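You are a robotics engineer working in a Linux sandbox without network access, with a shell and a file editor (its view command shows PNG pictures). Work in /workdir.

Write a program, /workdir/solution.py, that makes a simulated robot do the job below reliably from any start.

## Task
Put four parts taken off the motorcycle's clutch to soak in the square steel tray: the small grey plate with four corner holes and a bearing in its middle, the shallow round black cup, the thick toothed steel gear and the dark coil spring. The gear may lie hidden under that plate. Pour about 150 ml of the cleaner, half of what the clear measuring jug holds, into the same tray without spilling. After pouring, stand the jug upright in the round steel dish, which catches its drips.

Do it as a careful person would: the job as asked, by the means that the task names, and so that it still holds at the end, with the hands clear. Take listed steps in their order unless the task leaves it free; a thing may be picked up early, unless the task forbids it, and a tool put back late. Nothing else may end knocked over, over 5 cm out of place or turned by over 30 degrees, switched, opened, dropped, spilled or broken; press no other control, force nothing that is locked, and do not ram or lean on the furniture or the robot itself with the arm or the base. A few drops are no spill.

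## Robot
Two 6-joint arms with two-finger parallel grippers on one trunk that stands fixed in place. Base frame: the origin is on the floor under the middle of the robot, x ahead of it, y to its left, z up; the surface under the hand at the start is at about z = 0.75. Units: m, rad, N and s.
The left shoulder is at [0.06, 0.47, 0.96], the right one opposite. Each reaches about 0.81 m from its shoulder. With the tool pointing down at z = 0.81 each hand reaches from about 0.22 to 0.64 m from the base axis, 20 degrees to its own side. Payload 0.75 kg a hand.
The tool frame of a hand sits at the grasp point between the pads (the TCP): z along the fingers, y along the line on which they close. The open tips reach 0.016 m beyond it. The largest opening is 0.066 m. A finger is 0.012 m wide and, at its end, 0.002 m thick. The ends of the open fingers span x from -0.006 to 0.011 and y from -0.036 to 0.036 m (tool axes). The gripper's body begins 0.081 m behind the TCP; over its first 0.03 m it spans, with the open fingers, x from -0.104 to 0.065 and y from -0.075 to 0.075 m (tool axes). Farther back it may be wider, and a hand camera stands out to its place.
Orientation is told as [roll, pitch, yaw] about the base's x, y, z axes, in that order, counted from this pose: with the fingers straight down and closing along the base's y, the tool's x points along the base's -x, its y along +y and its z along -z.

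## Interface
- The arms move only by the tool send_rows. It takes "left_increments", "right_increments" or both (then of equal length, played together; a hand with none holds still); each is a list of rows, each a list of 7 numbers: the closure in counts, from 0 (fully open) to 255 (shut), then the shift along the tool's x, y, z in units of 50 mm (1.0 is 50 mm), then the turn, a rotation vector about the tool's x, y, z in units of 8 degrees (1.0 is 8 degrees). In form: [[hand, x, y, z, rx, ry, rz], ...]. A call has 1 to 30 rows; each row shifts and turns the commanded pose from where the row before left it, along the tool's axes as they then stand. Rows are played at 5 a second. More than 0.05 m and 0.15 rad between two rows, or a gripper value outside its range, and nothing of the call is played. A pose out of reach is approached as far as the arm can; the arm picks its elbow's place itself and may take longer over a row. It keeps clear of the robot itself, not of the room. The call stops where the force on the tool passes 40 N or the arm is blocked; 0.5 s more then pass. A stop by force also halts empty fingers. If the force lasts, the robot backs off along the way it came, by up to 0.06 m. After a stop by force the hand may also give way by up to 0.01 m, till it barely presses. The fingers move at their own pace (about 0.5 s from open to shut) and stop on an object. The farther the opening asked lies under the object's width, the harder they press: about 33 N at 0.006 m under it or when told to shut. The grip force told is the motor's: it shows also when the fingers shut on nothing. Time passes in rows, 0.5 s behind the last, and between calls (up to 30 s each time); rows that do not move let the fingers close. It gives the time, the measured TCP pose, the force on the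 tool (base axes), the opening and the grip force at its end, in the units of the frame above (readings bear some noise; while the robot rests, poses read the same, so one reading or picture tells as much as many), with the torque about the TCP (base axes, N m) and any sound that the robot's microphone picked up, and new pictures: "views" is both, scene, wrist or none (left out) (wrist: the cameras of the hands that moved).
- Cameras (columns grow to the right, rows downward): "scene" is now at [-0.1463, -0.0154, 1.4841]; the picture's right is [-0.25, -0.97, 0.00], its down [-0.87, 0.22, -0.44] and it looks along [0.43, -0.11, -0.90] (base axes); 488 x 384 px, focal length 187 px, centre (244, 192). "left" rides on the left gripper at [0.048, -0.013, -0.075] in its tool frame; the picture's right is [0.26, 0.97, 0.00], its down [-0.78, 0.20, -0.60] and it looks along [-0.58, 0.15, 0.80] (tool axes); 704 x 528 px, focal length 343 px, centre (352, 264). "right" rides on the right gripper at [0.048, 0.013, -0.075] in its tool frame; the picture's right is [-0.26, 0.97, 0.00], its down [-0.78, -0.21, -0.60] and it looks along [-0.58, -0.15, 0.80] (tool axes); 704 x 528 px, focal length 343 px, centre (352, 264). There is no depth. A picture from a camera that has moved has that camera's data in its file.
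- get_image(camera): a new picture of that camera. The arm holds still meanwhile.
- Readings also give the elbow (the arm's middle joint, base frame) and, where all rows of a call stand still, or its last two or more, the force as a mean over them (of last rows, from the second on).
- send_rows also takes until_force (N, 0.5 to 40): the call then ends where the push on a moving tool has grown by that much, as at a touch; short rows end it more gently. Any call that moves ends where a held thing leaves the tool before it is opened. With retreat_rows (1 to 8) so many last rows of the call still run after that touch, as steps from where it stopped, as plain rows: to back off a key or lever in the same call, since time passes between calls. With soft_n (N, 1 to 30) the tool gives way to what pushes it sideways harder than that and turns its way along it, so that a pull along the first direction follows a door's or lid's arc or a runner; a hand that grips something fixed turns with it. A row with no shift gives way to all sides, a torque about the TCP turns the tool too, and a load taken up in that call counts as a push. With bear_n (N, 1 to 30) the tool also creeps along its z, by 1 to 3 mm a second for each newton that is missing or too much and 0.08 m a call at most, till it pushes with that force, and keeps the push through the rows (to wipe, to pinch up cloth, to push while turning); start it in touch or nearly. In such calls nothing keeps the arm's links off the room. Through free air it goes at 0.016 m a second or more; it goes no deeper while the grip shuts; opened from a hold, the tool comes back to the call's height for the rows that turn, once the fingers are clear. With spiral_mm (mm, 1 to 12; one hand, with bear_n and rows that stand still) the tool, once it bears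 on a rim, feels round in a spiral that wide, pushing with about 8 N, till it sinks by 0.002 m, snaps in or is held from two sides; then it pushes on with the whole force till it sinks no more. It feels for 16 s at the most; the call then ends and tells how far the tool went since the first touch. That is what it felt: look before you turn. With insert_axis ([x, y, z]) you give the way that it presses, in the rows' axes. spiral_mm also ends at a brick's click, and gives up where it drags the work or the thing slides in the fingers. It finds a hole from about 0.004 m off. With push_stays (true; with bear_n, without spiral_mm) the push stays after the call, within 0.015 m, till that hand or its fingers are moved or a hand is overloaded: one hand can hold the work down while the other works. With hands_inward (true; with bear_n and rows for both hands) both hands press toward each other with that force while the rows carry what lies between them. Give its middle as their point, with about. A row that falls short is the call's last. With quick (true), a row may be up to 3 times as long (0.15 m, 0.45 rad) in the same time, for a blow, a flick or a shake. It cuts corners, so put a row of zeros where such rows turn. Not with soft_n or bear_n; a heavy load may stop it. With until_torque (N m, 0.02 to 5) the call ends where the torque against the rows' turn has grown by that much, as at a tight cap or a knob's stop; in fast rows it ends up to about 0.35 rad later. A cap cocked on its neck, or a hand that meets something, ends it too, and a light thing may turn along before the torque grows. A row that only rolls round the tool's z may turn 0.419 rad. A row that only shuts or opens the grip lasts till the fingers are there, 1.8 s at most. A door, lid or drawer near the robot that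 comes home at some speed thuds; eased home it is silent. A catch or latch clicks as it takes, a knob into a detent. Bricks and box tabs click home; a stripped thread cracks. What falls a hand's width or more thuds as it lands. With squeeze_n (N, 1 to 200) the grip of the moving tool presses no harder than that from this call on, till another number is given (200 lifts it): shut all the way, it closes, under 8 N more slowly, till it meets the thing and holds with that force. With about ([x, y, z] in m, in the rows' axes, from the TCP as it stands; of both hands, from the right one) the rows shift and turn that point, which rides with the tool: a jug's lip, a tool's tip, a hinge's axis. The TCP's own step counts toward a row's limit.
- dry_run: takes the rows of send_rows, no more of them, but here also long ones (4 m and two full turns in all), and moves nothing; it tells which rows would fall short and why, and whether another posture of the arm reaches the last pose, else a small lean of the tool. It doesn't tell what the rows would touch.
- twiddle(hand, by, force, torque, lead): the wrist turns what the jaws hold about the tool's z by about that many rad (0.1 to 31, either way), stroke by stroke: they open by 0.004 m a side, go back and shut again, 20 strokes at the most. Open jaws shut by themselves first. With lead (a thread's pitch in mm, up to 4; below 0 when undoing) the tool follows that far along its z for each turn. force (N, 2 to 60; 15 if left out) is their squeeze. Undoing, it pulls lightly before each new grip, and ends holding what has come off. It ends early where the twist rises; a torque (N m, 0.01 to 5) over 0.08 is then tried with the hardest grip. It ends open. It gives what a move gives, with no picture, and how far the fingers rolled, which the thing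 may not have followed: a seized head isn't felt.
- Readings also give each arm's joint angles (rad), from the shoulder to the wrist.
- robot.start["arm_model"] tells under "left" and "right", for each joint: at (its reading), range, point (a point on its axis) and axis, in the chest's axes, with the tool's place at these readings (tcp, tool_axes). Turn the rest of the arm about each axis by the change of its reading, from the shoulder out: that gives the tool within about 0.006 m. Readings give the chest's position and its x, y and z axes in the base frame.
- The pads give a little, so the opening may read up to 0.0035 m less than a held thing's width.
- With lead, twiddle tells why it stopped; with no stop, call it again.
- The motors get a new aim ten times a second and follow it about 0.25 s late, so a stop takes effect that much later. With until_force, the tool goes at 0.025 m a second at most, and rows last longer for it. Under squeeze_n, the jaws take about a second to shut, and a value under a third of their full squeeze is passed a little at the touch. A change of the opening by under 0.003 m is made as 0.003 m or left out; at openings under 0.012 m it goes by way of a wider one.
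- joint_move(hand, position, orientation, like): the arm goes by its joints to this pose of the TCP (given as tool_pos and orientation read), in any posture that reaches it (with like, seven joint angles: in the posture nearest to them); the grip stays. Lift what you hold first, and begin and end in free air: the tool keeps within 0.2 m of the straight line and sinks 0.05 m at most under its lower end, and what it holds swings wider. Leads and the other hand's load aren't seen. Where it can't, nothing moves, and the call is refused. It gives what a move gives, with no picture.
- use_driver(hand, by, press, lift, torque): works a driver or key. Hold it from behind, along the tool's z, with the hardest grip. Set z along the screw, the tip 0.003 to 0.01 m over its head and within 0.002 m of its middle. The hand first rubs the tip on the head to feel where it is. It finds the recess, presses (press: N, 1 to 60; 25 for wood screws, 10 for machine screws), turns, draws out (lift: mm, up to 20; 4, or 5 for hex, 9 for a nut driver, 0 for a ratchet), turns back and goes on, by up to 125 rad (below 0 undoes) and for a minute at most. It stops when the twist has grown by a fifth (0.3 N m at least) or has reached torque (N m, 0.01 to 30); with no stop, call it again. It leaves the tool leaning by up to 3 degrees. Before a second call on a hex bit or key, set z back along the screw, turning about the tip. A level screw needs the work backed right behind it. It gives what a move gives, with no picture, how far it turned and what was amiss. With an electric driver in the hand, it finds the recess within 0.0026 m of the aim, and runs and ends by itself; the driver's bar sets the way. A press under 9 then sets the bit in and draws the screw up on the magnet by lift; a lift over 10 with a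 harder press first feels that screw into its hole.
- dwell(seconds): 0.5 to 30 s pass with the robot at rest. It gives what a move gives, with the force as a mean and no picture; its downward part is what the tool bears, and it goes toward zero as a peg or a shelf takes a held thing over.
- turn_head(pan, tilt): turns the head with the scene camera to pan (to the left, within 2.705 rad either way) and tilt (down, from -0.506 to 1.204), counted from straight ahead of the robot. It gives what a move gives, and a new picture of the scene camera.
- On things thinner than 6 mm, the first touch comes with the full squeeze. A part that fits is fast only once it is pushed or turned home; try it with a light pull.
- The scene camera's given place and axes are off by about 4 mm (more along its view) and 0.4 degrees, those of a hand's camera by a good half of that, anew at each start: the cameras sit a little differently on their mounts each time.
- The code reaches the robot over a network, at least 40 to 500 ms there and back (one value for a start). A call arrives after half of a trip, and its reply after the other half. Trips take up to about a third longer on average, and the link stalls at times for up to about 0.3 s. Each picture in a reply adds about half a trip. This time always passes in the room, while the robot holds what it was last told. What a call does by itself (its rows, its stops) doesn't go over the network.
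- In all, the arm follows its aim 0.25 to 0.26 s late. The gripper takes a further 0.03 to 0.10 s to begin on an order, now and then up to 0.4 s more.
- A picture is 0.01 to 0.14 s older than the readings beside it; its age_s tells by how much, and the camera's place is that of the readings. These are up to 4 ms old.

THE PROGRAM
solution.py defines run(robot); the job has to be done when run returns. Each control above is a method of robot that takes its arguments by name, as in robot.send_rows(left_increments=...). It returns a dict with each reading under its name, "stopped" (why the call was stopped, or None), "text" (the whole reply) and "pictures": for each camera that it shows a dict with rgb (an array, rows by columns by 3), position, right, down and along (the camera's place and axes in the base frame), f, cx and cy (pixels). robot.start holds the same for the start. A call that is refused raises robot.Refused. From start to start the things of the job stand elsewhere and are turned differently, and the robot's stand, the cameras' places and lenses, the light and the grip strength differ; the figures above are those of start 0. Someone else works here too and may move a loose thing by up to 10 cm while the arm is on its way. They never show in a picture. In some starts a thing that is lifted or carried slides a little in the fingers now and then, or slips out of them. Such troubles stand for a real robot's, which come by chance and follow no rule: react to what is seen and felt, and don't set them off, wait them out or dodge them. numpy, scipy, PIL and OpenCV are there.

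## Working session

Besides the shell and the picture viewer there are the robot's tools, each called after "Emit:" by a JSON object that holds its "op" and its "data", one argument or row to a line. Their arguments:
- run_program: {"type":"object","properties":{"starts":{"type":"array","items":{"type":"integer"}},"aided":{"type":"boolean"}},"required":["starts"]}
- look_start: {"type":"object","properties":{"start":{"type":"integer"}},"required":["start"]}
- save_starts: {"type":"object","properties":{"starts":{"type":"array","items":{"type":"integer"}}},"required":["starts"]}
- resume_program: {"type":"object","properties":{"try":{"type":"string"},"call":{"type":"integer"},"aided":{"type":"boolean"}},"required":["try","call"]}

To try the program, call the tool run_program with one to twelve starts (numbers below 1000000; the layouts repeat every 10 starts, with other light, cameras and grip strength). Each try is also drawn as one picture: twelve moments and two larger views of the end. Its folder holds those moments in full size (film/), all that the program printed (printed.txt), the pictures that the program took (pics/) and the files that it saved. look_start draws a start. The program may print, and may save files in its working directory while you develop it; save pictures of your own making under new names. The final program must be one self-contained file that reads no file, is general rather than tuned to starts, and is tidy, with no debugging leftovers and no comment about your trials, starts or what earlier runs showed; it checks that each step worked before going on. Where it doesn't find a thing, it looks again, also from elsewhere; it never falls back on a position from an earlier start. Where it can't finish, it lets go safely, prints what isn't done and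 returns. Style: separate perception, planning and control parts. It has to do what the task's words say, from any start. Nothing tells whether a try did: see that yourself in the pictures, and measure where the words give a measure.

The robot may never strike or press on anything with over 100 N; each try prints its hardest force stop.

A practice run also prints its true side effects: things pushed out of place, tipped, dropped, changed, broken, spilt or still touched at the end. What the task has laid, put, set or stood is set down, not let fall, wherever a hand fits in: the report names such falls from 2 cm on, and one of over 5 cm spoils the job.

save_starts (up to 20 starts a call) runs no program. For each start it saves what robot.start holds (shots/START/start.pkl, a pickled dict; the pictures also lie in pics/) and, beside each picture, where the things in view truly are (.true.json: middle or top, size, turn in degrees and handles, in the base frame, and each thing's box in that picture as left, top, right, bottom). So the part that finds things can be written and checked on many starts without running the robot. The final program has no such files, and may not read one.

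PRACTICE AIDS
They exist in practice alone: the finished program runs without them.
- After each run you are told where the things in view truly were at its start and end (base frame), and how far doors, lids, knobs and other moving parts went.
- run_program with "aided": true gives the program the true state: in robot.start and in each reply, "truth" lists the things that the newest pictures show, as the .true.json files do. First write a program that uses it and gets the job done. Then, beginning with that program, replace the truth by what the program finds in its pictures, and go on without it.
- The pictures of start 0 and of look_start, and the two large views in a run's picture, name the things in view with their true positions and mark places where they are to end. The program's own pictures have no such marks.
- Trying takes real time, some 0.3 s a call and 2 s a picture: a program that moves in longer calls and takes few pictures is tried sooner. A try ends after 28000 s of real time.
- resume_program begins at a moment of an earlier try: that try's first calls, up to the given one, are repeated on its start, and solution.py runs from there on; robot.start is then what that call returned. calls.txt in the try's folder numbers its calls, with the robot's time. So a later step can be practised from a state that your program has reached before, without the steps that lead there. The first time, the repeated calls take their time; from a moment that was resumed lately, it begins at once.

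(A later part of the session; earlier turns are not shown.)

```bash
cd /workdir; cat runs/012_start0/log.txt | cut -c1-210
```

```text
   ~ clutch flange bolt [0.667, 0.034, 0.757] @ 0 -> [0.683, 0.045, 0.757] @ 0 yaw 64.0 tilt 85
   ~ clutch flange bolt [0.683, 0.045, 0.757] @ 0 -> [0.667, 0.034, 0.757] @ 1 yaw 75.0 tilt 85
   ~ clutch flange bolt [0.667, 0.034, 0.757] @ 1 -> [0.683, 0.045, 0.757] @ 1 yaw 64.0 tilt 85
> 2 3s overview 
   ~ new friction plate [0.515, -0.495, 0.751] @ 2 -> [0.515, -0.498, 0.76] @ 3 yaw -57.0 tilt 0
   ~ new friction plate [0.515, -0.495, 0.751] @ 3 -> [0.515, -0.498, 0.76] @ 4 yaw -57.0 tilt 0
   ~ new friction plate [0.515, -0.495, 0.751] @ 4 -> [0.515, -0.498, 0.76] @ 5 yaw -57.0 tilt 0
   ~ new friction plate [0.515, -0.496, 0.754] @ 6 -> [0.515, -0.498, 0.76] @ 7 yaw -57.0 tilt 0
   ~ new friction plate [0.515, -0.495, 0.751] @ 7 -> [0.515, -0.498, 0.76] @ 8 yaw -57.0 tilt 0
   ~ new friction plate [0.515, -0.495, 0.751] @ 8 -> [0.515, -0.498, 0.76] @ 9 yaw -57.0 tilt 0
   ~ new friction plate [0.515, -0.495, 0.751] @ 9 -> [0.515, -0.498, 0.76] @ 10 yaw -57.0 tilt 0
   ~ new friction plate [0.515, -0.495, 0.751] @ 10 -> [0.515, -0.498, 0.76] @ 11 yaw -57.0 tilt 0
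   ~ clutch flange bolt [0.683, 0.045, 0.757] @ 1 -> [0.667, 0.034, 0.757] @ 12 yaw 75.0 tilt 85
   ~ clutch flange bolt [0.667, 0.034, 0.757] @ 12 -> [0.683, 0.045, 0.757] @ 12 yaw 64.0 tilt 85
   ~ clutch flange bolt [0.683, 0.045, 0.757] @ 12 -> [0.686, 0.057, 0.757] @ 12 yaw 61.0 tilt 85
   ~ new friction plate [0.515, -0.495, 0.751] @ 11 -> [0.515, -0.498, 0.76] @ 12 yaw -57.0 tilt 0
   ~ new friction plate [0.515, -0.496, 0.754] @ 13 -> [0.515, -0.498, 0.76] @ 14 yaw -57.0 tilt 0
   ~ new friction plate [0.515, -0.495, 0.751] @ 14 -> [0.515, -0.498, 0.76] @ 15 yaw -57.0 tilt 0
   ~ new friction plate [0.515, -0.495, 0.751] @ 15 -> [0.515, -0.498, 0.76] @ 16 yaw -57.0 tilt 0
   ~ new friction plate [0.515, -0.495, 0.751] @ 16 -> [0.515, -0.498, 0.76] @ 17 yaw -57.0 tilt 0
   ~ new friction plate [0.515, -0.495, 0.751] @ 17 -> [0.515, -0.498, 0.76] @ 18 yaw -57.0 tilt 0
   ~ new friction plate [0.515, -0.495, 0.751] @ 18 -> [0.515, -0.498, 0.76] @ 19 yaw -57.0 tilt 0
   ~ new friction plate [0.515, -0.495, 0.751] @ 19 -> [0.515, -0.498, 0.76] @ 20 yaw -57.0 tilt 0
   ~ new friction plate [0.515, -0.495, 0.751] @ 20 -> [0.515, -0.498, 0.76] @ 21 yaw -57.0 tilt 0
   ~ new friction plate [0.515, -0.495, 0.751] @ 21 -> [0.515, -0.498, 0.76] @ 22 yaw -57.0 tilt 0
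   ~ new friction plate [0.515, -0.495, 0.751] @ 22 -> [0.515, -0.498, 0.76] @ 23 yaw -57.0 tilt 0
   ~ clutch flange bolt [0.686, 0.057, 0.757] @ 12 -> [0.667, 0.034, 0.757] @ 24 yaw 75.0 tilt 85
   ~ clutch flange bolt [0.667, 0.034, 0.757] @ 24 -> [0.686, 0.071, 0.758] @ 24 yaw 56.0 tilt 85
   ~ clutch flange bolt [0.686, 0.071, 0.758] @ 24 -> [0.667, 0.034, 0.757] @ 25 yaw 75.0 tilt 85
   ~ clutch flange bolt [0.667, 0.034, 0.757] @ 25 -> [0.683, 0.045, 0.757] @ 25 yaw 64.0 tilt 85
   ~ clutch flange bolt [0.683, 0.045, 0.757] @ 25 -> [0.686, 0.057, 0.757] @ 25 yaw 61.0 tilt 85
   ~ clutch flange bolt [0.686, 0.057, 0.757] @ 25 -> [0.686, 0.071, 0.758] @ 25 yaw 56.0 tilt 85
   ~ clutch flange bolt [0.686, 0.071, 0.758] @ 25 -> [0.667, 0.034, 0.757] @ 26 yaw 75.0 tilt 85
   ~ clutch flange bolt [0.667, 0.034, 0.757] @ 26 -> [0.683, 0.045, 0.757] @ 26 yaw 64.0 tilt 85
   ~ clutch flange bolt [0.683, 0.045, 0.757] @ 26 -> [0.686, 0.057, 0.757] @ 26 yaw 61.0 tilt 85
   ~ clutch flange bolt [0.686, 0.057, 0.757] @ 26 -> [0.686, 0.071, 0.758] @ 26 yaw 56.0 tilt 85
   ~ clutch flange bolt [0.686, 0.071, 0.758] @ 26 -> [0.667, 0.034, 0.757] @ 29 yaw 75.0 tilt 85
   ~ clutch flange bolt [0.667, 0.034, 0.757] @ 29 -> [0.683, 0.045, 0.757] @ 29 yaw 64.0 tilt 85
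   ~ clutch flange bolt [0.683, 0.045, 0.757] @ 29 -> [0.686, 0.057, 0.757] @ 29 yaw 61.0 tilt 85
   ~ clutch flange bolt [0.686, 0.057, 0.757] @ 29 -> [0.686, 0.071, 0.758] @ 29 yaw 56.0 tilt 85
   ~ clutch flange bolt [0.686, 0.071, 0.758] @ 29 -> [0.667, 0.034, 0.757] @ 30 yaw 75.0 tilt 85
   ~ new friction plate [0.515, -0.495, 0.751] @ 23 -> [0.515, -0.498, 0.76] @ 35 yaw -57.0 tilt 0
   ~ new friction plate [0.515, -0.495, 0.751] @ 35 -> [0.515, -0.498, 0.76] @ 36 yaw -57.0 tilt 0
   36 sightings tray V0+14 = [0.3428 0.1711 0.7493] y56 t0.0 f0.59  (4s)
   36 sightings dish V0+14 = [ 0.5606 -0.2162  0.7499] y0 t0.0 f0.49  
   36 sightings jug V0+14 = [ 0.3884 -0.0858  0.7493] y90 t0.0 f0.48  
   36 sightings plate V0+14 = [0.631  0.0649 0.7675] y23 t0.0 f0.32  (8s)
   36 sightings cup V0+14 = [0.5834 0.0431 0.7523] y0 t0.0 f0.39; [0.5742 0.0425 0.7621] y0 t0.0 f0.30  (5s)
   36 sightings spring V0+14 = [0.572 0.199 0.75 ] y0 t0.0 f0.74  
> 36 81s soak plate
> 36 81s locate plate
   ~ clutch flange bolt [0.667, 0.034, 0.757] @ 37 -> [0.686, 0.071, 0.758] @ 37 yaw 56.0 tilt 85
   ~ clutch flange bolt [0.686, 0.071, 0.758] @ 37 -> [0.686, 0.057, 0.757] @ 37 yaw 61.0 tilt 85
   ~ clutch flange bolt [0.686, 0.057, 0.757] @ 37 -> [0.683, 0.045, 0.757] @ 37 yaw 64.0 tilt 85
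   ~ clutch flange bolt [0.683, 0.045, 0.757] @ 37 -> [0.667, 0.034, 0.757] @ 38 yaw 75.0 tilt 85
   ~ clutch flange bolt [0.667, 0.034, 0.757] @ 38 -> [0.686, 0.071, 0.758] @ 38 yaw 56.0 tilt 85
   ~ clutch flange bolt [0.686, 0.071, 0.758] @ 38 -> [0.686, 0.057, 0.757] @ 38 yaw 61.0 tilt 85
   ~ clutch flange bolt [0.686, 0.057, 0.757] @ 38 -> [0.683, 0.045, 0.757] @ 38 yaw 64.0 tilt 85
   ~ clutch flange bolt [0.683, 0.045, 0.757] @ 38 -> [0.686, 0.071, 0.758] @ 39 yaw 56.0 tilt 85
   ~ clutch flange bolt [0.686, 0.071, 0.758] @ 39 -> [0.686, 0.057, 0.757] @ 39 yaw 61.0 tilt 85
   ~ clutch flange bolt [0.686, 0.057, 0.757] @ 39 -> [0.683, 0.045, 0.757] @ 39 yaw 64.0 tilt 85
   ~ clutch flange bolt [0.683, 0.045, 0.757] @ 39 -> [0.667, 0.034, 0.757] @ 39 yaw 75.0 tilt 85
   ~ clutch flange bolt [0.667, 0.034, 0.757] @ 39 -> [0.686, 0.071, 0.758] @ 40 yaw 56.0 tilt 85
   ~ clutch flange bolt [0.686, 0.071, 0.758] @ 40 -> [0.686, 0.057, 0.757] @ 40 yaw 61.0 tilt 85
   ~ clutch flange bolt [0.686, 0.057, 0.757] @ 40 -> [0.683, 0.045, 0.757] @ 40 yaw 64.0 tilt 85
   ~ clutch flange bolt [0.683, 0.045, 0.757] @ 40 -> [0.667, 0.034, 0.757] @ 40 yaw 75.0 tilt 85
   ~ clutch flange bolt [0.667, 0.034, 0.757] @ 41 -> [0.686, 0.071, 0.758] @ 41 yaw 56.0 tilt 85
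   ~ clutch flange bolt [0.686, 0.071, 0.758] @ 41 -> [0.683, 0.045, 0.757] @ 41 yaw 64.0 tilt 85
   ~ clutch flange bolt [0.683, 0.045, 0.757] @ 41 -> [0.686, 0.057, 0.757] @ 41 yaw 61.0 tilt 85
   ~ clutch flange bolt [0.686, 0.057, 0.757] @ 41 -> [0.667, 0.034, 0.757] @ 42 yaw 75.0 tilt 85
   ~ clutch flange bolt [0.667, 0.034, 0.757] @ 42 -> [0.686, 0.071, 0.758] @ 42 yaw 56.0 tilt 85
   ~ clutch flange bolt [0.686, 0.071, 0.758] @ 42 -> [0.683, 0.045, 0.757] @ 42 yaw 64.0 tilt 85
   ~ clutch flange bolt [0.683, 0.045, 0.757] @ 42 -> [0.686, 0.057, 0.757] @ 42 yaw 61.0 tilt 85
   42 sightings plate V14+3 = [0.6312 0.0654 0.7684] y23 t0.0 f0.44  
   42 plan_pick plate = Plan(0.09 [0.629 0.066 0.793] h-27 l0.70)  
   42 plan_place  = Plan(1.00 [0.391 0.172 0.777] h6 l0.70)  
> 42 122s take left Plan(0.09 [0.629 0.066 0.793] h-27 l0.70)
   ~ clutch flange bolt [0.686, 0.057, 0.757] @ 42 -> [0.667, 0.034, 0.757] @ 43 yaw 75.0 tilt 85
   ~ clutch flange bolt [0.667, 0.034, 0.757] @ 43 -> [0.686, 0.071, 0.758] @ 43 yaw 56.0 tilt 85
   ~ clutch flange bolt [0.686, 0.071, 0.758] @ 43 -> [0.686, 0.057, 0.757] @ 43 yaw 61.0 tilt 85
   ~ clutch flange bolt [0.686, 0.057, 0.757] @ 43 -> [0.683, 0.045, 0.757] @ 43 yaw 64.0 tilt 85
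   ~ clutch flange bolt [0.683, 0.045, 0.757] @ 43 -> [0.667, 0.034, 0.757] @ 44 yaw 75.0 tilt 85
   ~ clutch flange bolt [0.667, 0.034, 0.757] @ 44 -> [0.686, 0.071, 0.758] @ 44 yaw 56.0 tilt 85
   ~ clutch flange bolt [0.686, 0.071, 0.758] @ 44 -> [0.686, 0.057, 0.757] @ 44 yaw 61.0 tilt 85
   ~ clutch flange bolt [0.686, 0.057, 0.757] @ 44 -> [0.683, 0.045, 0.757] @ 44 yaw 64.0 tilt 85
   ~ clutch flange bolt [0.683, 0.045, 0.757] @ 44 -> [0.667, 0.034, 0.757] @ 45 yaw 75.0 tilt 85
   ~ clutch flange bolt [0.667, 0.034, 0.757] @ 45 -> [0.686, 0.071, 0.758] @ 45 yaw 56.0 tilt 85
   ~ clutch flange bolt [0.686, 0.071, 0.758] @ 45 -> [0.686, 0.057, 0.757] @ 45 yaw 61.0 tilt 85
   ~ clutch flange bolt [0.686, 0.057, 0.757] @ 45 -> [0.683, 0.045, 0.757] @ 45 yaw 64.0 tilt 85
   ~ clutch flange bolt [0.683, 0.045, 0.757] @ 45 -> [0.667, 0.034, 0.757] @ 46 yaw 75.0 tilt 85
   ~ clutch flange bolt [0.667, 0.034, 0.757] @ 46 -> [0.686, 0.071, 0.758] @ 46 yaw 56.0 tilt 85
   ~ clutch flange bolt [0.686, 0.071, 0.758] @ 46 -> [0.686, 0.057, 0.757] @ 46 yaw 61.0 tilt 85
   ~ clutch flange bolt [0.686, 0.057, 0.757] @ 46 -> [0.683, 0.045, 0.757] @ 46 yaw 64.0 tilt 85
   ~ clutch flange bolt [0.683, 0.045, 0.757] @ 46 -> [0.667, 0.034, 0.757] @ 47 yaw 75.0 tilt 85
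   ~ clutch flange bolt [0.667, 0.034, 0.757] @ 47 -> [0.686, 0.071, 0.758] @ 47 yaw 56.0 tilt 85
   ~ clutch flange bolt [0.686, 0.071, 0.758] @ 47 -> [0.686, 0.057, 0.757] @ 47 yaw 61.0 tilt 85
   ~ clutch flange bolt [0.686, 0.057, 0.757] @ 47 -> [0.683, 0.045, 0.757] @ 47 yaw 64.0 tilt 85
   unmoved plate V17+1 f0.35 [-0.9  0.8  0. ]
   ~ clutch flange bolt [0.683, 0.045, 0.757] @ 47 -> [0.667, 0.034, 0.757] @ 48 yaw 75.0 tilt 85
   ~ clutch flange bolt [0.667, 0.034, 0.757] @ 48 -> [0.686, 0.071, 0.758] @ 48 yaw 56.0 tilt 85
   ~ clutch flange bolt [0.686, 0.071, 0.758] @ 48 -> [0.686, 0.057, 0.757] @ 48 yaw 61.0 tilt 85
   ~ clutch flange bolt [0.686, 0.057, 0.757] @ 48 -> [0.683, 0.045, 0.757] @ 48 yaw 64.0 tilt 85
   ~ clutch flange bolt [0.683, 0.045, 0.757] @ 48 -> [0.667, 0.034, 0.757] @ 49 yaw 75.0 tilt 85
   ~ clutch flange bolt [0.667, 0.034, 0.757] @ 49 -> [0.686, 0.071, 0.758] @ 49 yaw 56.0 tilt 85
   ~ clutch flange bolt [0.686, 0.071, 0.758] @ 49 -> [0.686, 0.057, 0.757] @ 49 yaw 61.0 tilt 85
   ~ clutch flange bolt [0.686, 0.057, 0.757] @ 49 -> [0.683, 0.045, 0.757] @ 49 yaw 64.0 tilt 85
   ~ clutch flange bolt [0.683, 0.045, 0.757] @ 49 -> [0.667, 0.034, 0.757] @ 50 yaw 75.0 tilt 85
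   ~ clutch flange bolt [0.667, 0.034, 0.757] @ 50 -> [0.686, 0.071, 0.758] @ 50 yaw 56.0 tilt 85
   ~ clutch flange bolt [0.686, 0.071, 0.758] @ 50 -> [0.683, 0.045, 0.757] @ 50 yaw 64.0 tilt 85
   ~ clutch flange bolt [0.683, 0.045, 0.757] @ 50 -> [0.686, 0.057, 0.757] @ 50 yaw 61.0 tilt 85
   ~ clutch flange bolt [0.686, 0.057, 0.757] @ 50 -> [0.667, 0.034, 0.757] @ 51 yaw 75.0 tilt 85
   ~ clutch flange bolt [0.667, 0.034, 0.757] @ 51 -> [0.686, 0.071, 0.758] @ 51 yaw 56.0 tilt 85
   ~ clutch flange bolt [0.686, 0.071, 0.758] @ 51 -> [0.686, 0.057, 0.757] @ 51 yaw 61.0 tilt 85
   ~ clutch flange bolt [0.686, 0.057, 0.757] @ 51 -> [0.683, 0.045, 0.757] @ 51 yaw 64.0 tilt 85
   ~ clutch flange bolt [0.683, 0.045, 0.757] @ 51 -> [0.667, 0.034, 0.757] @ 52 yaw 75.0 tilt 85
   ~ clutch flange bolt [0.667, 0.034, 0.757] @ 52 -> [0.686, 0.071, 0.758] @ 52 yaw 56.0 tilt 85
   ~ clutch flange bolt [0.686, 0.071, 0.758] @ 52 -> [0.686, 0.057, 0.757] @ 52 yaw 61.0 tilt 85
   ~ clutch flange bolt [0.686, 0.057, 0.757] @ 52 -> [0.683, 0.045, 0.757] @ 52 yaw 64.0 tilt 85
   ~ clutch flange bolt [0.683, 0.045, 0.757] @ 52 -> [0.667, 0.034, 0.757] @ 53 yaw 75.0 tilt 85
   ~ clutch flange bolt [0.667, 0.034, 0.757] @ 53 -> [0.686, 0.071, 0.758] @ 53 yaw 56.0 tilt 85
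   ~ clutch flange bolt [0.686, 0.071, 0.758] @ 53 -> [0.686, 0.057, 0.757] @ 53 yaw 61.0 tilt 85
   ~ clutch flange bolt [0.686, 0.057, 0.757] @ 53 -> [0.683, 0.045, 0.757] @ 53 yaw 64.0 tilt 85
   glide 53 left err [-1.4  1.1  0.8] [0.1 0.1 0. ] w0.0511
   ~ clutch flange bolt [0.683, 0.045, 0.757] @ 53 -> [0.667, 0.034, 0.757] @ 54 yaw 75.0 tilt 85
   ~ clutch flange bolt [0.667, 0.034, 0.757] @ 54 -> [0.686, 0.071, 0.758] @ 54 yaw 56.0 tilt 85
   ~ clutch flange bolt [0.686, 0.071, 0.758] @ 54 -> [0.686, 0.057, 0.757] @ 54 yaw 61.0 tilt 85
   ~ clutch flange bolt [0.686, 0.057, 0.757] @ 54 -> [0.683, 0.045, 0.757] @ 54 yaw 64.0 tilt 85
   shut 54 left w0.0304 F 32.2
> 54 142s lift left 0.804
   ~ clutch lifter plate [0.633, 0.066, 0.774] @ 54 -> [0.631, 0.066, 0.804] @ 55 yaw -111.0 tilt 1
   ~ clutch flange bolt [0.683, 0.045, 0.757] @ 54 -> [0.667, 0.034, 0.757] @ 55 yaw 75.0 tilt 85
   ~ clutch flange bolt [0.667, 0.034, 0.757] @ 55 -> [0.686, 0.071, 0.758] @ 55 yaw 56.0 tilt 85
   ~ clutch flange bolt [0.686, 0.071, 0.758] @ 55 -> [0.686, 0.057, 0.757] @ 55 yaw 61.0 tilt 85
   ~ clutch flange bolt [0.686, 0.057, 0.757] @ 55 -> [0.683, 0.045, 0.757] @ 55 yaw 64.0 tilt 85
   glide 55 left err [-2.1 -0.6 -5. ] [-0.1  0.5 -0.1] w0.0304
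   55 plan_place  = Plan(1.00 [0.391 0.172 0.777] h6 l0.70)  
> 55 145s carry left Plan(0.99 )
   ~ clutch lifter plate [0.631, 0.066, 0.804] @ 55 -> [0.397, 0.169, 0.812] @ 56 yaw -77.0 tilt 1
   ~ clutch flange bolt [0.683, 0.045, 0.757] @ 55 -> [0.667, 0.034, 0.757] @ 56 yaw 75.0 tilt 85
   ~ clutch flange bolt [0.667, 0.034, 0.757] @ 56 -> [0.686, 0.071, 0.758] @ 56 yaw 56.0 tilt 85
   ~ clutch flange bolt [0.686, 0.071, 0.758] @ 56 -> [0.686, 0.057, 0.757] @ 56 yaw 61.0 tilt 85
   ~ clutch flange bolt [0.686, 0.057, 0.757] @ 56 -> [0.683, 0.045, 0.757] @ 56 yaw 64.0 tilt 85
> 56 153s watch tray left
   ~ clutch flange bolt [0.683, 0.045, 0.757] @ 56 -> [0.667, 0.034, 0.757] @ 57 yaw 75.0 tilt 85
   ~ clutch flange bolt [0.667, 0.034, 0.757] @ 57 -> [0.686, 0.071, 0.758] @ 57 yaw 56.0 tilt 85
   ~ clutch flange bolt [0.686, 0.071, 0.758] @ 57 -> [0.686, 0.057, 0.757] @ 57 yaw 61.0 tilt 85
   ~ clutch flange bolt [0.686, 0.057, 0.757] @ 57 -> [0.683, 0.045, 0.757] @ 57 yaw 64.0 tilt 85
   ~ clutch flange bolt [0.683, 0.045, 0.757] @ 57 -> [0.667, 0.034, 0.757] @ 58 yaw 75.0 tilt 85
   ~ clutch flange bolt [0.667, 0.034, 0.757] @ 58 -> [0.686, 0.071, 0.758] @ 58 yaw 56.0 tilt 85
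   ~ clutch flange bolt [0.686, 0.071, 0.758] @ 58 -> [0.686, 0.057, 0.757] @ 58 yaw 61.0 tilt 85
   ~ clutch flange bolt [0.686, 0.057, 0.757] @ 58 -> [0.683, 0.045, 0.757] @ 58 yaw 64.0 tilt 85
   unmoved tray V18+1 f0.47 [-0.6  0.5  0. ]
   ~ clutch flange bolt [0.683, 0.045, 0.757] @ 58 -> [0.667, 0.034, 0.757] @ 59 yaw 75.0 tilt 85
   ~ clutch flange bolt [0.667, 0.034, 0.757] @ 59 -> [0.686, 0.071, 0.758] @ 59 yaw 56.0 tilt 85
   ~ clutch flange bolt [0.686, 0.071, 0.758] @ 59 -> [0.686, 0.057, 0.757] @ 59 yaw 61.0 tilt 85
   ~ clutch flange bolt [0.686, 0.057, 0.757] @ 59 -> [0.683, 0.045, 0.757] @ 59 yaw 64.0 tilt 85
   unmoved tray V18+1 f0.47 [-0.6  0.5  0. ]
> 59 162s set_down left [0.3911 0.1717 0.7771] y-174 t139.9
   ~ clutch lifter plate [0.396, 0.17, 0.814] @ 59 -> [0.396, 0.172, 0.778] @ 60 yaw -78.0 tilt 0
   ~ clutch flange bolt [0.683, 0.045, 0.757] @ 59 -> [0.667, 0.034, 0.757] @ 60 yaw 75.0 tilt 85
   ~ clutch flange bolt [0.667, 0.034, 0.757] @ 60 -> [0.686, 0.071, 0.758] @ 60 yaw 56.0 tilt 85
   ~ clutch flange bolt [0.686, 0.071, 0.758] @ 60 -> [0.686, 0.057, 0.757] @ 60 yaw 61.0 tilt 85
   ~ clutch flange bolt [0.686, 0.057, 0.757] @ 60 -> [0.683, 0.045, 0.757] @ 60 yaw 64.0 tilt 85
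   glide 60 left err [-0.8 -0.2  1.2] [ 0.2  0.2 -0.5] w0.0304
   ~ clutch lifter plate [0.396, 0.172, 0.778] @ 60 -> [0.4, 0.17, 0.76] @ 61 yaw -67.0 tilt 0
< truncated lines 166-813 >
...w 57.0 tilt 85
   ~ clutch flange bolt [0.686, 0.071, 0.758] @ 245 -> [0.667, 0.034, 0.757] @ 246 yaw 75.0 tilt 85
   ~ clutch flange bolt [0.667, 0.034, 0.757] @ 246 -> [0.683, 0.045, 0.757] @ 246 yaw 64.0 tilt 85
   ~ clutch flange bolt [0.683, 0.045, 0.757] @ 246 -> [0.686, 0.057, 0.757] @ 246 yaw 61.0 tilt 85
   ~ clutch flange bolt [0.686, 0.057, 0.757] @ 246 -> [0.686, 0.071, 0.758] @ 246 yaw 57.0 tilt 85
   ~ clutch flange bolt [0.686, 0.071, 0.758] @ 246 -> [0.667, 0.034, 0.757] @ 247 yaw 75.0 tilt 85
   ~ clutch flange bolt [0.667, 0.034, 0.757] @ 247 -> [0.683, 0.045, 0.757] @ 247 yaw 64.0 tilt 85
   ~ clutch flange bolt [0.683, 0.045, 0.757] @ 247 -> [0.686, 0.057, 0.757] @ 247 yaw 61.0 tilt 85
   ~ clutch flange bolt [0.686, 0.057, 0.757] @ 247 -> [0.686, 0.071, 0.758] @ 247 yaw 57.0 tilt 85
   ~ clutch flange bolt [0.686, 0.071, 0.758] @ 247 -> [0.667, 0.034, 0.757] @ 248 yaw 75.0 tilt 85
   ~ clutch flange bolt [0.667, 0.034, 0.757] @ 248 -> [0.683, 0.045, 0.757] @ 248 yaw 64.0 tilt 85
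   ~ clutch flange bolt [0.683, 0.045, 0.757] @ 248 -> [0.686, 0.057, 0.757] @ 248 yaw 61.0 tilt 85
   ~ clutch flange bolt [0.686, 0.057, 0.757] @ 248 -> [0.686, 0.071, 0.758] @ 248 yaw 57.0 tilt 85
   248 refit_jug V63+3 [0.3704 0.0746 0.812 ] y108 t1.9 = [0.3679 0.0697 0.8086] y111 t3.2 f0.27  
   248 jug_contents V63+3 [0.3679 0.0697 0.8086] y111 t3.2 = 194.978  
> 248 596s watch tray right
   ~ clutch flange bolt [0.686, 0.071, 0.758] @ 248 -> [0.667, 0.034, 0.757] @ 249 yaw 75.0 tilt 85
   ~ clutch flange bolt [0.667, 0.034, 0.757] @ 249 -> [0.683, 0.045, 0.757] @ 249 yaw 64.0 tilt 85
   ~ clutch flange bolt [0.683, 0.045, 0.757] @ 249 -> [0.686, 0.057, 0.757] @ 249 yaw 61.0 tilt 85
   ~ clutch flange bolt [0.686, 0.057, 0.757] @ 249 -> [0.686, 0.071, 0.758] @ 249 yaw 57.0 tilt 85
   ~ clutch flange bolt [0.686, 0.071, 0.758] @ 249 -> [0.667, 0.034, 0.757] @ 250 yaw 75.0 tilt 85
   ~ clutch flange bolt [0.667, 0.034, 0.757] @ 250 -> [0.683, 0.045, 0.757] @ 250 yaw 64.0 tilt 85
   ~ clutch flange bolt [0.683, 0.045, 0.757] @ 250 -> [0.686, 0.057, 0.757] @ 250 yaw 61.0 tilt 85
   ~ clutch flange bolt [0.686, 0.057, 0.757] @ 250 -> [0.686, 0.071, 0.758] @ 250 yaw 57.0 tilt 85
   unmoved tray V66+1 f0.45 [0.9 0.7 0. ]
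   ~ clutch flange bolt [0.686, 0.071, 0.758] @ 250 -> [0.667, 0.034, 0.757] @ 251 yaw 75.0 tilt 85
   ~ clutch flange bolt [0.667, 0.034, 0.757] @ 251 -> [0.683, 0.045, 0.757] @ 251 yaw 64.0 tilt 85
   ~ clutch flange bolt [0.683, 0.045, 0.757] @ 251 -> [0.686, 0.057, 0.757] @ 251 yaw 61.0 tilt 85
   ~ clutch flange bolt [0.686, 0.057, 0.757] @ 251 -> [0.686, 0.071, 0.758] @ 251 yaw 57.0 tilt 85
   unmoved tray V66+1 f0.45 [0.9 0.7 0. ]
> 251 604s tip right 1.174 1.004
   ~ measuring jug [0.373, 0.059, 0.878] @ 251 -> [0.389, 0.051, 0.917] @ 252 yaw -70.0 tilt 25
   ~ clutch flange bolt [0.686, 0.071, 0.758] @ 251 -> [0.667, 0.034, 0.757] @ 252 yaw 75.0 tilt 85
   ~ clutch flange bolt [0.667, 0.034, 0.757] @ 252 -> [0.683, 0.045, 0.757] @ 252 yaw 64.0 tilt 85
   ~ clutch flange bolt [0.683, 0.045, 0.757] @ 252 -> [0.686, 0.057, 0.757] @ 252 yaw 61.0 tilt 85
   ~ clutch flange bolt [0.686, 0.057, 0.757] @ 252 -> [0.686, 0.071, 0.758] @ 252 yaw 57.0 tilt 85
   ~ clutch flange bolt [0.686, 0.071, 0.758] @ 252 -> [0.667, 0.034, 0.757] @ 253 yaw 75.0 tilt 85
   ~ clutch flange bolt [0.667, 0.034, 0.757] @ 253 -> [0.683, 0.045, 0.757] @ 253 yaw 64.0 tilt 85
   ~ clutch flange bolt [0.683, 0.045, 0.757] @ 253 -> [0.686, 0.057, 0.757] @ 253 yaw 61.0 tilt 85
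   ~ clutch flange bolt [0.686, 0.057, 0.757] @ 253 -> [0.686, 0.071, 0.758] @ 253 yaw 57.0 tilt 85
   glide 253 right err [-0.5  0.2  1.1] [-0.1 -0.4  0.1] w0.0046
   ~ measuring jug [0.388, 0.051, 0.916] @ 253 -> [0.385, 0.058, 0.91] @ 254 yaw -71.0 tilt 66
   ~ clutch flange bolt [0.686, 0.071, 0.758] @ 253 -> [0.667, 0.034, 0.757] @ 254 yaw 75.0 tilt 85
   ~ clutch flange bolt [0.667, 0.034, 0.757] @ 254 -> [0.683, 0.045, 0.757] @ 254 yaw 64.0 tilt 85
   ~ clutch flange bolt [0.683, 0.045, 0.757] @ 254 -> [0.686, 0.071, 0.758] @ 254 yaw 57.0 tilt 85
   ~ clutch flange bolt [0.686, 0.071, 0.758] @ 254 -> [0.686, 0.057, 0.757] @ 254 yaw 61.0 tilt 85
   glide 254 right err [-0.2 -0.1  0.9] [ 0.5  0.1 -0.3] w0.0046
   ~ clutch flange bolt [0.686, 0.057, 0.757] @ 254 -> [0.667, 0.034, 0.757] @ 255 yaw 75.0 tilt 85
   ~ clutch flange bolt [0.667, 0.034, 0.757] @ 255 -> [0.683, 0.045, 0.757] @ 255 yaw 64.0 tilt 85
   ~ clutch flange bolt [0.683, 0.045, 0.757] @ 255 -> [0.686, 0.071, 0.758] @ 255 yaw 57.0 tilt 85
   ~ clutch flange bolt [0.686, 0.071, 0.758] @ 255 -> [0.686, 0.057, 0.757] @ 255 yaw 61.0 tilt 85
   ~ measuring jug [0.385, 0.059, 0.91] @ 255 -> [0.386, 0.047, 0.921] @ 256 yaw -70.0 tilt 33
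   ~ clutch flange bolt [0.686, 0.057, 0.757] @ 255 -> [0.667, 0.034, 0.757] @ 256 yaw 75.0 tilt 85
   ~ clutch flange bolt [0.667, 0.034, 0.757] @ 256 -> [0.683, 0.045, 0.757] @ 256 yaw 64.0 tilt 85
   ~ clutch flange bolt [0.683, 0.045, 0.757] @ 256 -> [0.686, 0.057, 0.757] @ 256 yaw 61.0 tilt 85
   ~ clutch flange bolt [0.686, 0.057, 0.757] @ 256 -> [0.686, 0.071, 0.758] @ 256 yaw 57.0 tilt 85
   ~ measuring jug [0.386, 0.047, 0.921] @ 256 -> [0.377, 0.069, 0.895] @ 257 yaw -69.0 tilt 5
   ~ clutch flange bolt [0.686, 0.071, 0.758] @ 256 -> [0.667, 0.034, 0.757] @ 257 yaw 75.0 tilt 85
   ~ clutch flange bolt [0.667, 0.034, 0.757] @ 257 -> [0.683, 0.045, 0.757] @ 257 yaw 64.0 tilt 85
   ~ clutch flange bolt [0.683, 0.045, 0.757] @ 257 -> [0.686, 0.057, 0.757] @ 257 yaw 61.0 tilt 85
   ~ clutch flange bolt [0.686, 0.057, 0.757] @ 257 -> [0.686, 0.071, 0.758] @ 257 yaw 57.0 tilt 85
   glide 257 right err [ 0.5  0.5 -0.5] [-0.2 -0.1  0. ] w0.0039
> 257 630s gauge right
   ~ clutch flange bolt [0.686, 0.071, 0.758] @ 257 -> [0.667, 0.034, 0.757] @ 258 yaw 75.0 tilt 85
   ~ clutch flange bolt [0.667, 0.034, 0.757] @ 258 -> [0.683, 0.045, 0.757] @ 258 yaw 64.0 tilt 85
   ~ clutch flange bolt [0.683, 0.045, 0.757] @ 258 -> [0.686, 0.057, 0.757] @ 258 yaw 61.0 tilt 85
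   ~ clutch flange bolt [0.686, 0.057, 0.757] @ 258 -> [0.686, 0.071, 0.758] @ 258 yaw 57.0 tilt 85
   ~ clutch flange bolt [0.686, 0.071, 0.758] @ 258 -> [0.667, 0.034, 0.757] @ 259 yaw 75.0 tilt 85
   ~ clutch flange bolt [0.667, 0.034, 0.757] @ 259 -> [0.683, 0.045, 0.757] @ 259 yaw 64.0 tilt 85
   ~ clutch flange bolt [0.683, 0.045, 0.757] @ 259 -> [0.686, 0.057, 0.757] @ 259 yaw 61.0 tilt 85
   ~ clutch flange bolt [0.686, 0.057, 0.757] @ 259 -> [0.686, 0.071, 0.758] @ 259 yaw 57.0 tilt 85
   ~ clutch flange bolt [0.686, 0.071, 0.758] @ 259 -> [0.667, 0.034, 0.757] @ 260 yaw 75.0 tilt 85
   ~ clutch flange bolt [0.667, 0.034, 0.757] @ 260 -> [0.683, 0.045, 0.757] @ 260 yaw 64.0 tilt 85
   ~ clutch flange bolt [0.683, 0.045, 0.757] @ 260 -> [0.686, 0.057, 0.757] @ 260 yaw 61.0 tilt 85
   ~ clutch flange bolt [0.686, 0.057, 0.757] @ 260 -> [0.686, 0.071, 0.758] @ 260 yaw 57.0 tilt 85
   ~ clutch flange bolt [0.686, 0.071, 0.758] @ 260 -> [0.667, 0.034, 0.757] @ 261 yaw 75.0 tilt 85
   ~ clutch flange bolt [0.667, 0.034, 0.757] @ 261 -> [0.683, 0.045, 0.757] @ 261 yaw 64.0 tilt 85
   ~ clutch flange bolt [0.683, 0.045, 0.757] @ 261 -> [0.686, 0.057, 0.757] @ 261 yaw 61.0 tilt 85
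   ~ clutch flange bolt [0.686, 0.057, 0.757] @ 261 -> [0.686, 0.071, 0.758] @ 261 yaw 57.0 tilt 85
   ~ clutch flange bolt [0.686, 0.071, 0.758] @ 261 -> [0.667, 0.034, 0.757] @ 262 yaw 75.0 tilt 85
   ~ clutch flange bolt [0.667, 0.034, 0.757] @ 262 -> [0.683, 0.045, 0.757] @ 262 yaw 64.0 tilt 85
   ~ clutch flange bolt [0.683, 0.045, 0.757] @ 262 -> [0.686, 0.057, 0.757] @ 262 yaw 61.0 tilt 85
   ~ clutch flange bolt [0.686, 0.057, 0.757] @ 262 -> [0.686, 0.071, 0.758] @ 262 yaw 57.0 tilt 85
   ~ clutch flange bolt [0.686, 0.071, 0.758] @ 262 -> [0.667, 0.034, 0.757] @ 263 yaw 75.0 tilt 85
   ~ clutch flange bolt [0.667, 0.034, 0.757] @ 263 -> [0.683, 0.045, 0.757] @ 263 yaw 64.0 tilt 85
   ~ clutch flange bolt [0.683, 0.045, 0.757] @ 263 -> [0.686, 0.057, 0.757] @ 263 yaw 61.0 tilt 85
   ~ clutch flange bolt [0.686, 0.057, 0.757] @ 263 -> [0.686, 0.071, 0.758] @ 263 yaw 57.0 tilt 85
   263 refit_jug V67+3 [0.3766 0.0826 0.8191] y111 t0.2 = [0.3645 0.0792 0.8214] y109 t5.5 f0.25  
   263 jug_contents V67+3 [0.3645 0.0792 0.8214] y109 t5.5 = 161.520  
> 263 641s stand_jug 
   ~ clutch flange bolt [0.686, 0.071, 0.758] @ 263 -> [0.667, 0.034, 0.757] @ 264 yaw 75.0 tilt 85
   ~ clutch flange bolt [0.667, 0.034, 0.757] @ 264 -> [0.683, 0.045, 0.757] @ 264 yaw 64.0 tilt 85
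   ~ clutch flange bolt [0.683, 0.045, 0.757] @ 264 -> [0.686, 0.057, 0.757] @ 264 yaw 61.0 tilt 85
   ~ clutch flange bolt [0.686, 0.057, 0.757] @ 264 -> [0.686, 0.071, 0.758] @ 264 yaw 57.0 tilt 85
> 264 645s carry right Plan(0.96 [ 0.527 -0.309  0.916] h-26 l1.40)
   ~ measuring jug [0.376, 0.067, 0.89] @ 264 -> [0.553, -0.226, 0.889] @ 265 yaw -117.0 tilt 1
   ~ clutch flange bolt [0.686, 0.071, 0.758] @ 264 -> [0.667, 0.034, 0.757] @ 265 yaw 75.0 tilt 85
   ~ clutch flange bolt [0.667, 0.034, 0.757] @ 265 -> [0.683, 0.045, 0.757] @ 265 yaw 64.0 tilt 85
> 265 652s gauge right
   ~ clutch flange bolt [0.683, 0.045, 0.757] @ 265 -> [0.667, 0.034, 0.757] @ 266 yaw 75.0 tilt 85
   ~ clutch flange bolt [0.667, 0.034, 0.757] @ 266 -> [0.683, 0.045, 0.757] @ 266 yaw 64.0 tilt 85
   ~ clutch flange bolt [0.683, 0.045, 0.757] @ 266 -> [0.686, 0.057, 0.757] @ 266 yaw 61.0 tilt 85
   ~ clutch flange bolt [0.686, 0.057, 0.757] @ 266 -> [0.686, 0.071, 0.758] @ 266 yaw 57.0 tilt 85
   ~ clutch flange bolt [0.686, 0.071, 0.758] @ 266 -> [0.667, 0.034, 0.757] @ 267 yaw 75.0 tilt 85
   ~ clutch flange bolt [0.667, 0.034, 0.757] @ 267 -> [0.683, 0.045, 0.757] @ 267 yaw 64.0 tilt 85
   ~ new friction plate [0.515, -0.495, 0.751] @ 267 -> [0.515, -0.498, 0.76] @ 268 yaw -57.0 tilt 0
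   ~ clutch flange bolt [0.683, 0.045, 0.757] @ 267 -> [0.667, 0.034, 0.757] @ 268 yaw 75.0 tilt 85
   ~ new friction plate [0.515, -0.495, 0.751] @ 268 -> [0.515, -0.498, 0.76] @ 269 yaw -57.0 tilt 0
   ~ clutch flange bolt [0.667, 0.034, 0.757] @ 269 -> [0.683, 0.045, 0.757] @ 269 yaw 64.0 tilt 85
   ~ clutch flange bolt [0.683, 0.045, 0.757] @ 269 -> [0.686, 0.057, 0.757] @ 269 yaw 61.0 tilt 85
   ~ clutch flange bolt [0.686, 0.057, 0.757] @ 269 -> [0.686, 0.071, 0.758] @ 269 yaw 57.0 tilt 85
   ~ clutch flange bolt [0.686, 0.071, 0.758] @ 269 -> [0.667, 0.034, 0.757] @ 270 yaw 75.0 tilt 85
   ~ clutch flange bolt [0.667, 0.034, 0.757] @ 270 -> [0.683, 0.045, 0.757] @ 270 yaw 64.0 tilt 85
   ~ clutch flange bolt [0.683, 0.045, 0.757] @ 270 -> [0.686, 0.057, 0.757] @ 270 yaw 61.0 tilt 85
   ~ clutch flange bolt [0.686, 0.057, 0.757] @ 270 -> [0.686, 0.071, 0.758] @ 270 yaw 57.0 tilt 85
   ~ clutch flange bolt [0.686, 0.071, 0.758] @ 270 -> [0.667, 0.034, 0.757] @ 271 yaw 75.0 tilt 85
   271 refit_jug V70+3 [ 0.5578 -0.2171  0.8142] y61 t1.4 = [ 0.5616 -0.2166  0.8169] y66 t1.4 f0.33  
   271 jug_contents V70+3 [ 0.5616 -0.2166  0.8169] y66 t1.4 = 163.422  
> 271 663s watch dish right
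   ~ new friction plate [0.515, -0.495, 0.751] @ 271 -> [0.515, -0.498, 0.76] @ 272 yaw -57.0 tilt 0
   ~ new friction plate [0.515, -0.495, 0.751] @ 272 -> [0.515, -0.498, 0.76] @ 273 yaw -57.0 tilt 0
   unmoved dish V73+1 f0.32 [-0.4  4.1  0. ]
   ~ new friction plate [0.515, -0.495, 0.751] @ 273 -> [0.515, -0.498, 0.76] @ 274 yaw -57.0 tilt 0
   unmoved dish V73+1 f0.32 [-0.4  4.1  0. ]
   ~ measuring jug [0.555, -0.226, 0.889] @ 274 -> [0.551, -0.23, 0.875] @ 275 yaw -117.0 tilt 1
   ~ new friction plate [0.515, -0.495, 0.751] @ 274 -> [0.515, -0.498, 0.76] @ 275 yaw -57.0 tilt 0
   glide 275 right err [-0.6 -1.2 -2. ] [ 0.1 -0.1 -0.1] w0.0039
> 275 673s set_down right [ 0.5276 -0.3099  0.8515] y146 t101.0
   ~ measuring jug [0.551, -0.23, 0.875] @ 275 -> [0.552, -0.23, 0.844] @ 276 yaw -117.0 tilt 1
   ~ new friction plate [0.515, -0.495, 0.751] @ 275 -> [0.515, -0.498, 0.76] @ 276 yaw -57.0 tilt 0
   glide 276 right err [-0.  -1.2  0.2] [-0.2  0.  -0.5] w0.0039
   ~ measuring jug [0.552, -0.23, 0.844] @ 276 -> [0.553, -0.227, 0.827] @ 277 yaw -117.0 tilt 1
   ~ new friction plate [0.515, -0.495, 0.751] @ 276 -> [0.515, -0.498, 0.76] @ 277 yaw -57.0 tilt 0
   glide 277 right err [0.8 1.6 1.9] [ 0.5 -0.3  0.1] w0.0039
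   ~ new friction plate [0.515, -0.495, 0.751] @ 277 -> [0.515, -0.498, 0.76] @ 278 yaw -57.0 tilt 0
   ~ new friction plate [0.515, -0.495, 0.751] @ 278 -> [0.515, -0.498, 0.76] @ 279 yaw -57.0 tilt 0
   glide 279 right err [1.9 2.9 7.6] [ 1.9 -1.4  0. ] w0.0361
> 279 683s locate jug
   ~ new friction plate [0.515, -0.495, 0.751] @ 279 -> [0.515, -0.498, 0.76] @ 280 yaw -57.0 tilt 0
   ~ clutch flange bolt [0.667, 0.034, 0.757] @ 281 -> [0.683, 0.045, 0.757] @ 281 yaw 64.0 tilt 85
   ~ clutch flange bolt [0.683, 0.045, 0.757] @ 281 -> [0.686, 0.057, 0.757] @ 281 yaw 61.0 tilt 85
   ~ clutch flange bolt [0.686, 0.057, 0.757] @ 281 -> [0.686, 0.071, 0.758] @ 281 yaw 57.0 tilt 85
   ~ new friction plate [0.515, -0.495, 0.751] @ 280 -> [0.515, -0.498, 0.76] @ 282 yaw -57.0 tilt 0
   ~ steel clutch plate [0.801, 0.11, 0.76] @ 283 -> [0.806, 0.114, 0.771] @ 283 yaw 46.0 tilt 0
   ~ steel clutch plate [0.806, 0.114, 0.771] @ 283 -> [0.801, 0.11, 0.76] @ 284 yaw -39.0 tilt 0
   ~ steel clutch plate [0.801, 0.11, 0.76] @ 284 -> [0.806, 0.114, 0.771] @ 284 yaw 46.0 tilt 0
   ~ new friction plate [0.515, -0.495, 0.751] @ 284 -> [0.515, -0.498, 0.76] @ 285 yaw -57.0 tilt 0
   ~ new friction plate [0.515, -0.495, 0.751] @ 285 -> [0.515, -0.498, 0.76] @ 286 yaw -57.0 tilt 0
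   ~ clutch flange bolt [0.686, 0.071, 0.758] @ 281 -> [0.667, 0.034, 0.757] @ 286 yaw 75.0 tilt 85
   286 sightings jug V74+3 = [ 0.5644 -0.2214  0.7519] y-42 t0.0 f0.26  
   286 refit_jug V74+3 [ 0.5644 -0.2214  0.7519] y-42 t0.0 = [ 0.572  -0.2341  0.7499] y-39 t1.4 f0.24  
   unmoved dish V74+3 f0.47 [-0.5  3.2 -0.5]
   ~ new friction plate [0.515, -0.495, 0.751] @ 286 -> [0.515, -0.498, 0.76] @ 287 yaw -57.0 tilt 0
> 287 700s stand_jug 
> 287 700s locate jug
   ~ new friction plate [0.515, -0.495, 0.751] @ 287 -> [0.515, -0.498, 0.76] @ 288 yaw -57.0 tilt 0
   ~ new friction plate [0.515, -0.495, 0.751] @ 288 -> [0.515, -0.498, 0.76] @ 289 yaw -57.0 tilt 0
   ~ new friction plate [0.515, -0.495, 0.751] @ 289 -> [0.515, -0.498, 0.76] @ 290 yaw -57.0 tilt 0
   ~ new friction plate [0.515, -0.495, 0.751] @ 290 -> [0.515, -0.498, 0.76] @ 291 yaw -57.0 tilt 0
   ~ new friction plate [0.515, -0.495, 0.751] @ 291 -> [0.515, -0.498, 0.76] @ 292 yaw -57.0 tilt 0
   ~ new friction plate [0.515, -0.495, 0.751] @ 292 -> [0.515, -0.498, 0.76] @ 293 yaw -57.0 tilt 0
   293 sightings jug V77+3 = [ 0.5579 -0.2139  0.7534] y54 t0.0 f0.34  
   293 refit_jug V77+3 [ 0.5579 -0.2139  0.7534] y54 t0.0 = [ 0.5584 -0.2119  0.7535] y57 t0.7 f0.30  
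   unmoved dish V77+3 f0.49 [ 0.6  0.1 -0.5]
   ~ new friction plate [0.515, -0.495, 0.751] @ 293 -> [0.515, -0.498, 0.76] @ 294 yaw -57.0 tilt 0
```

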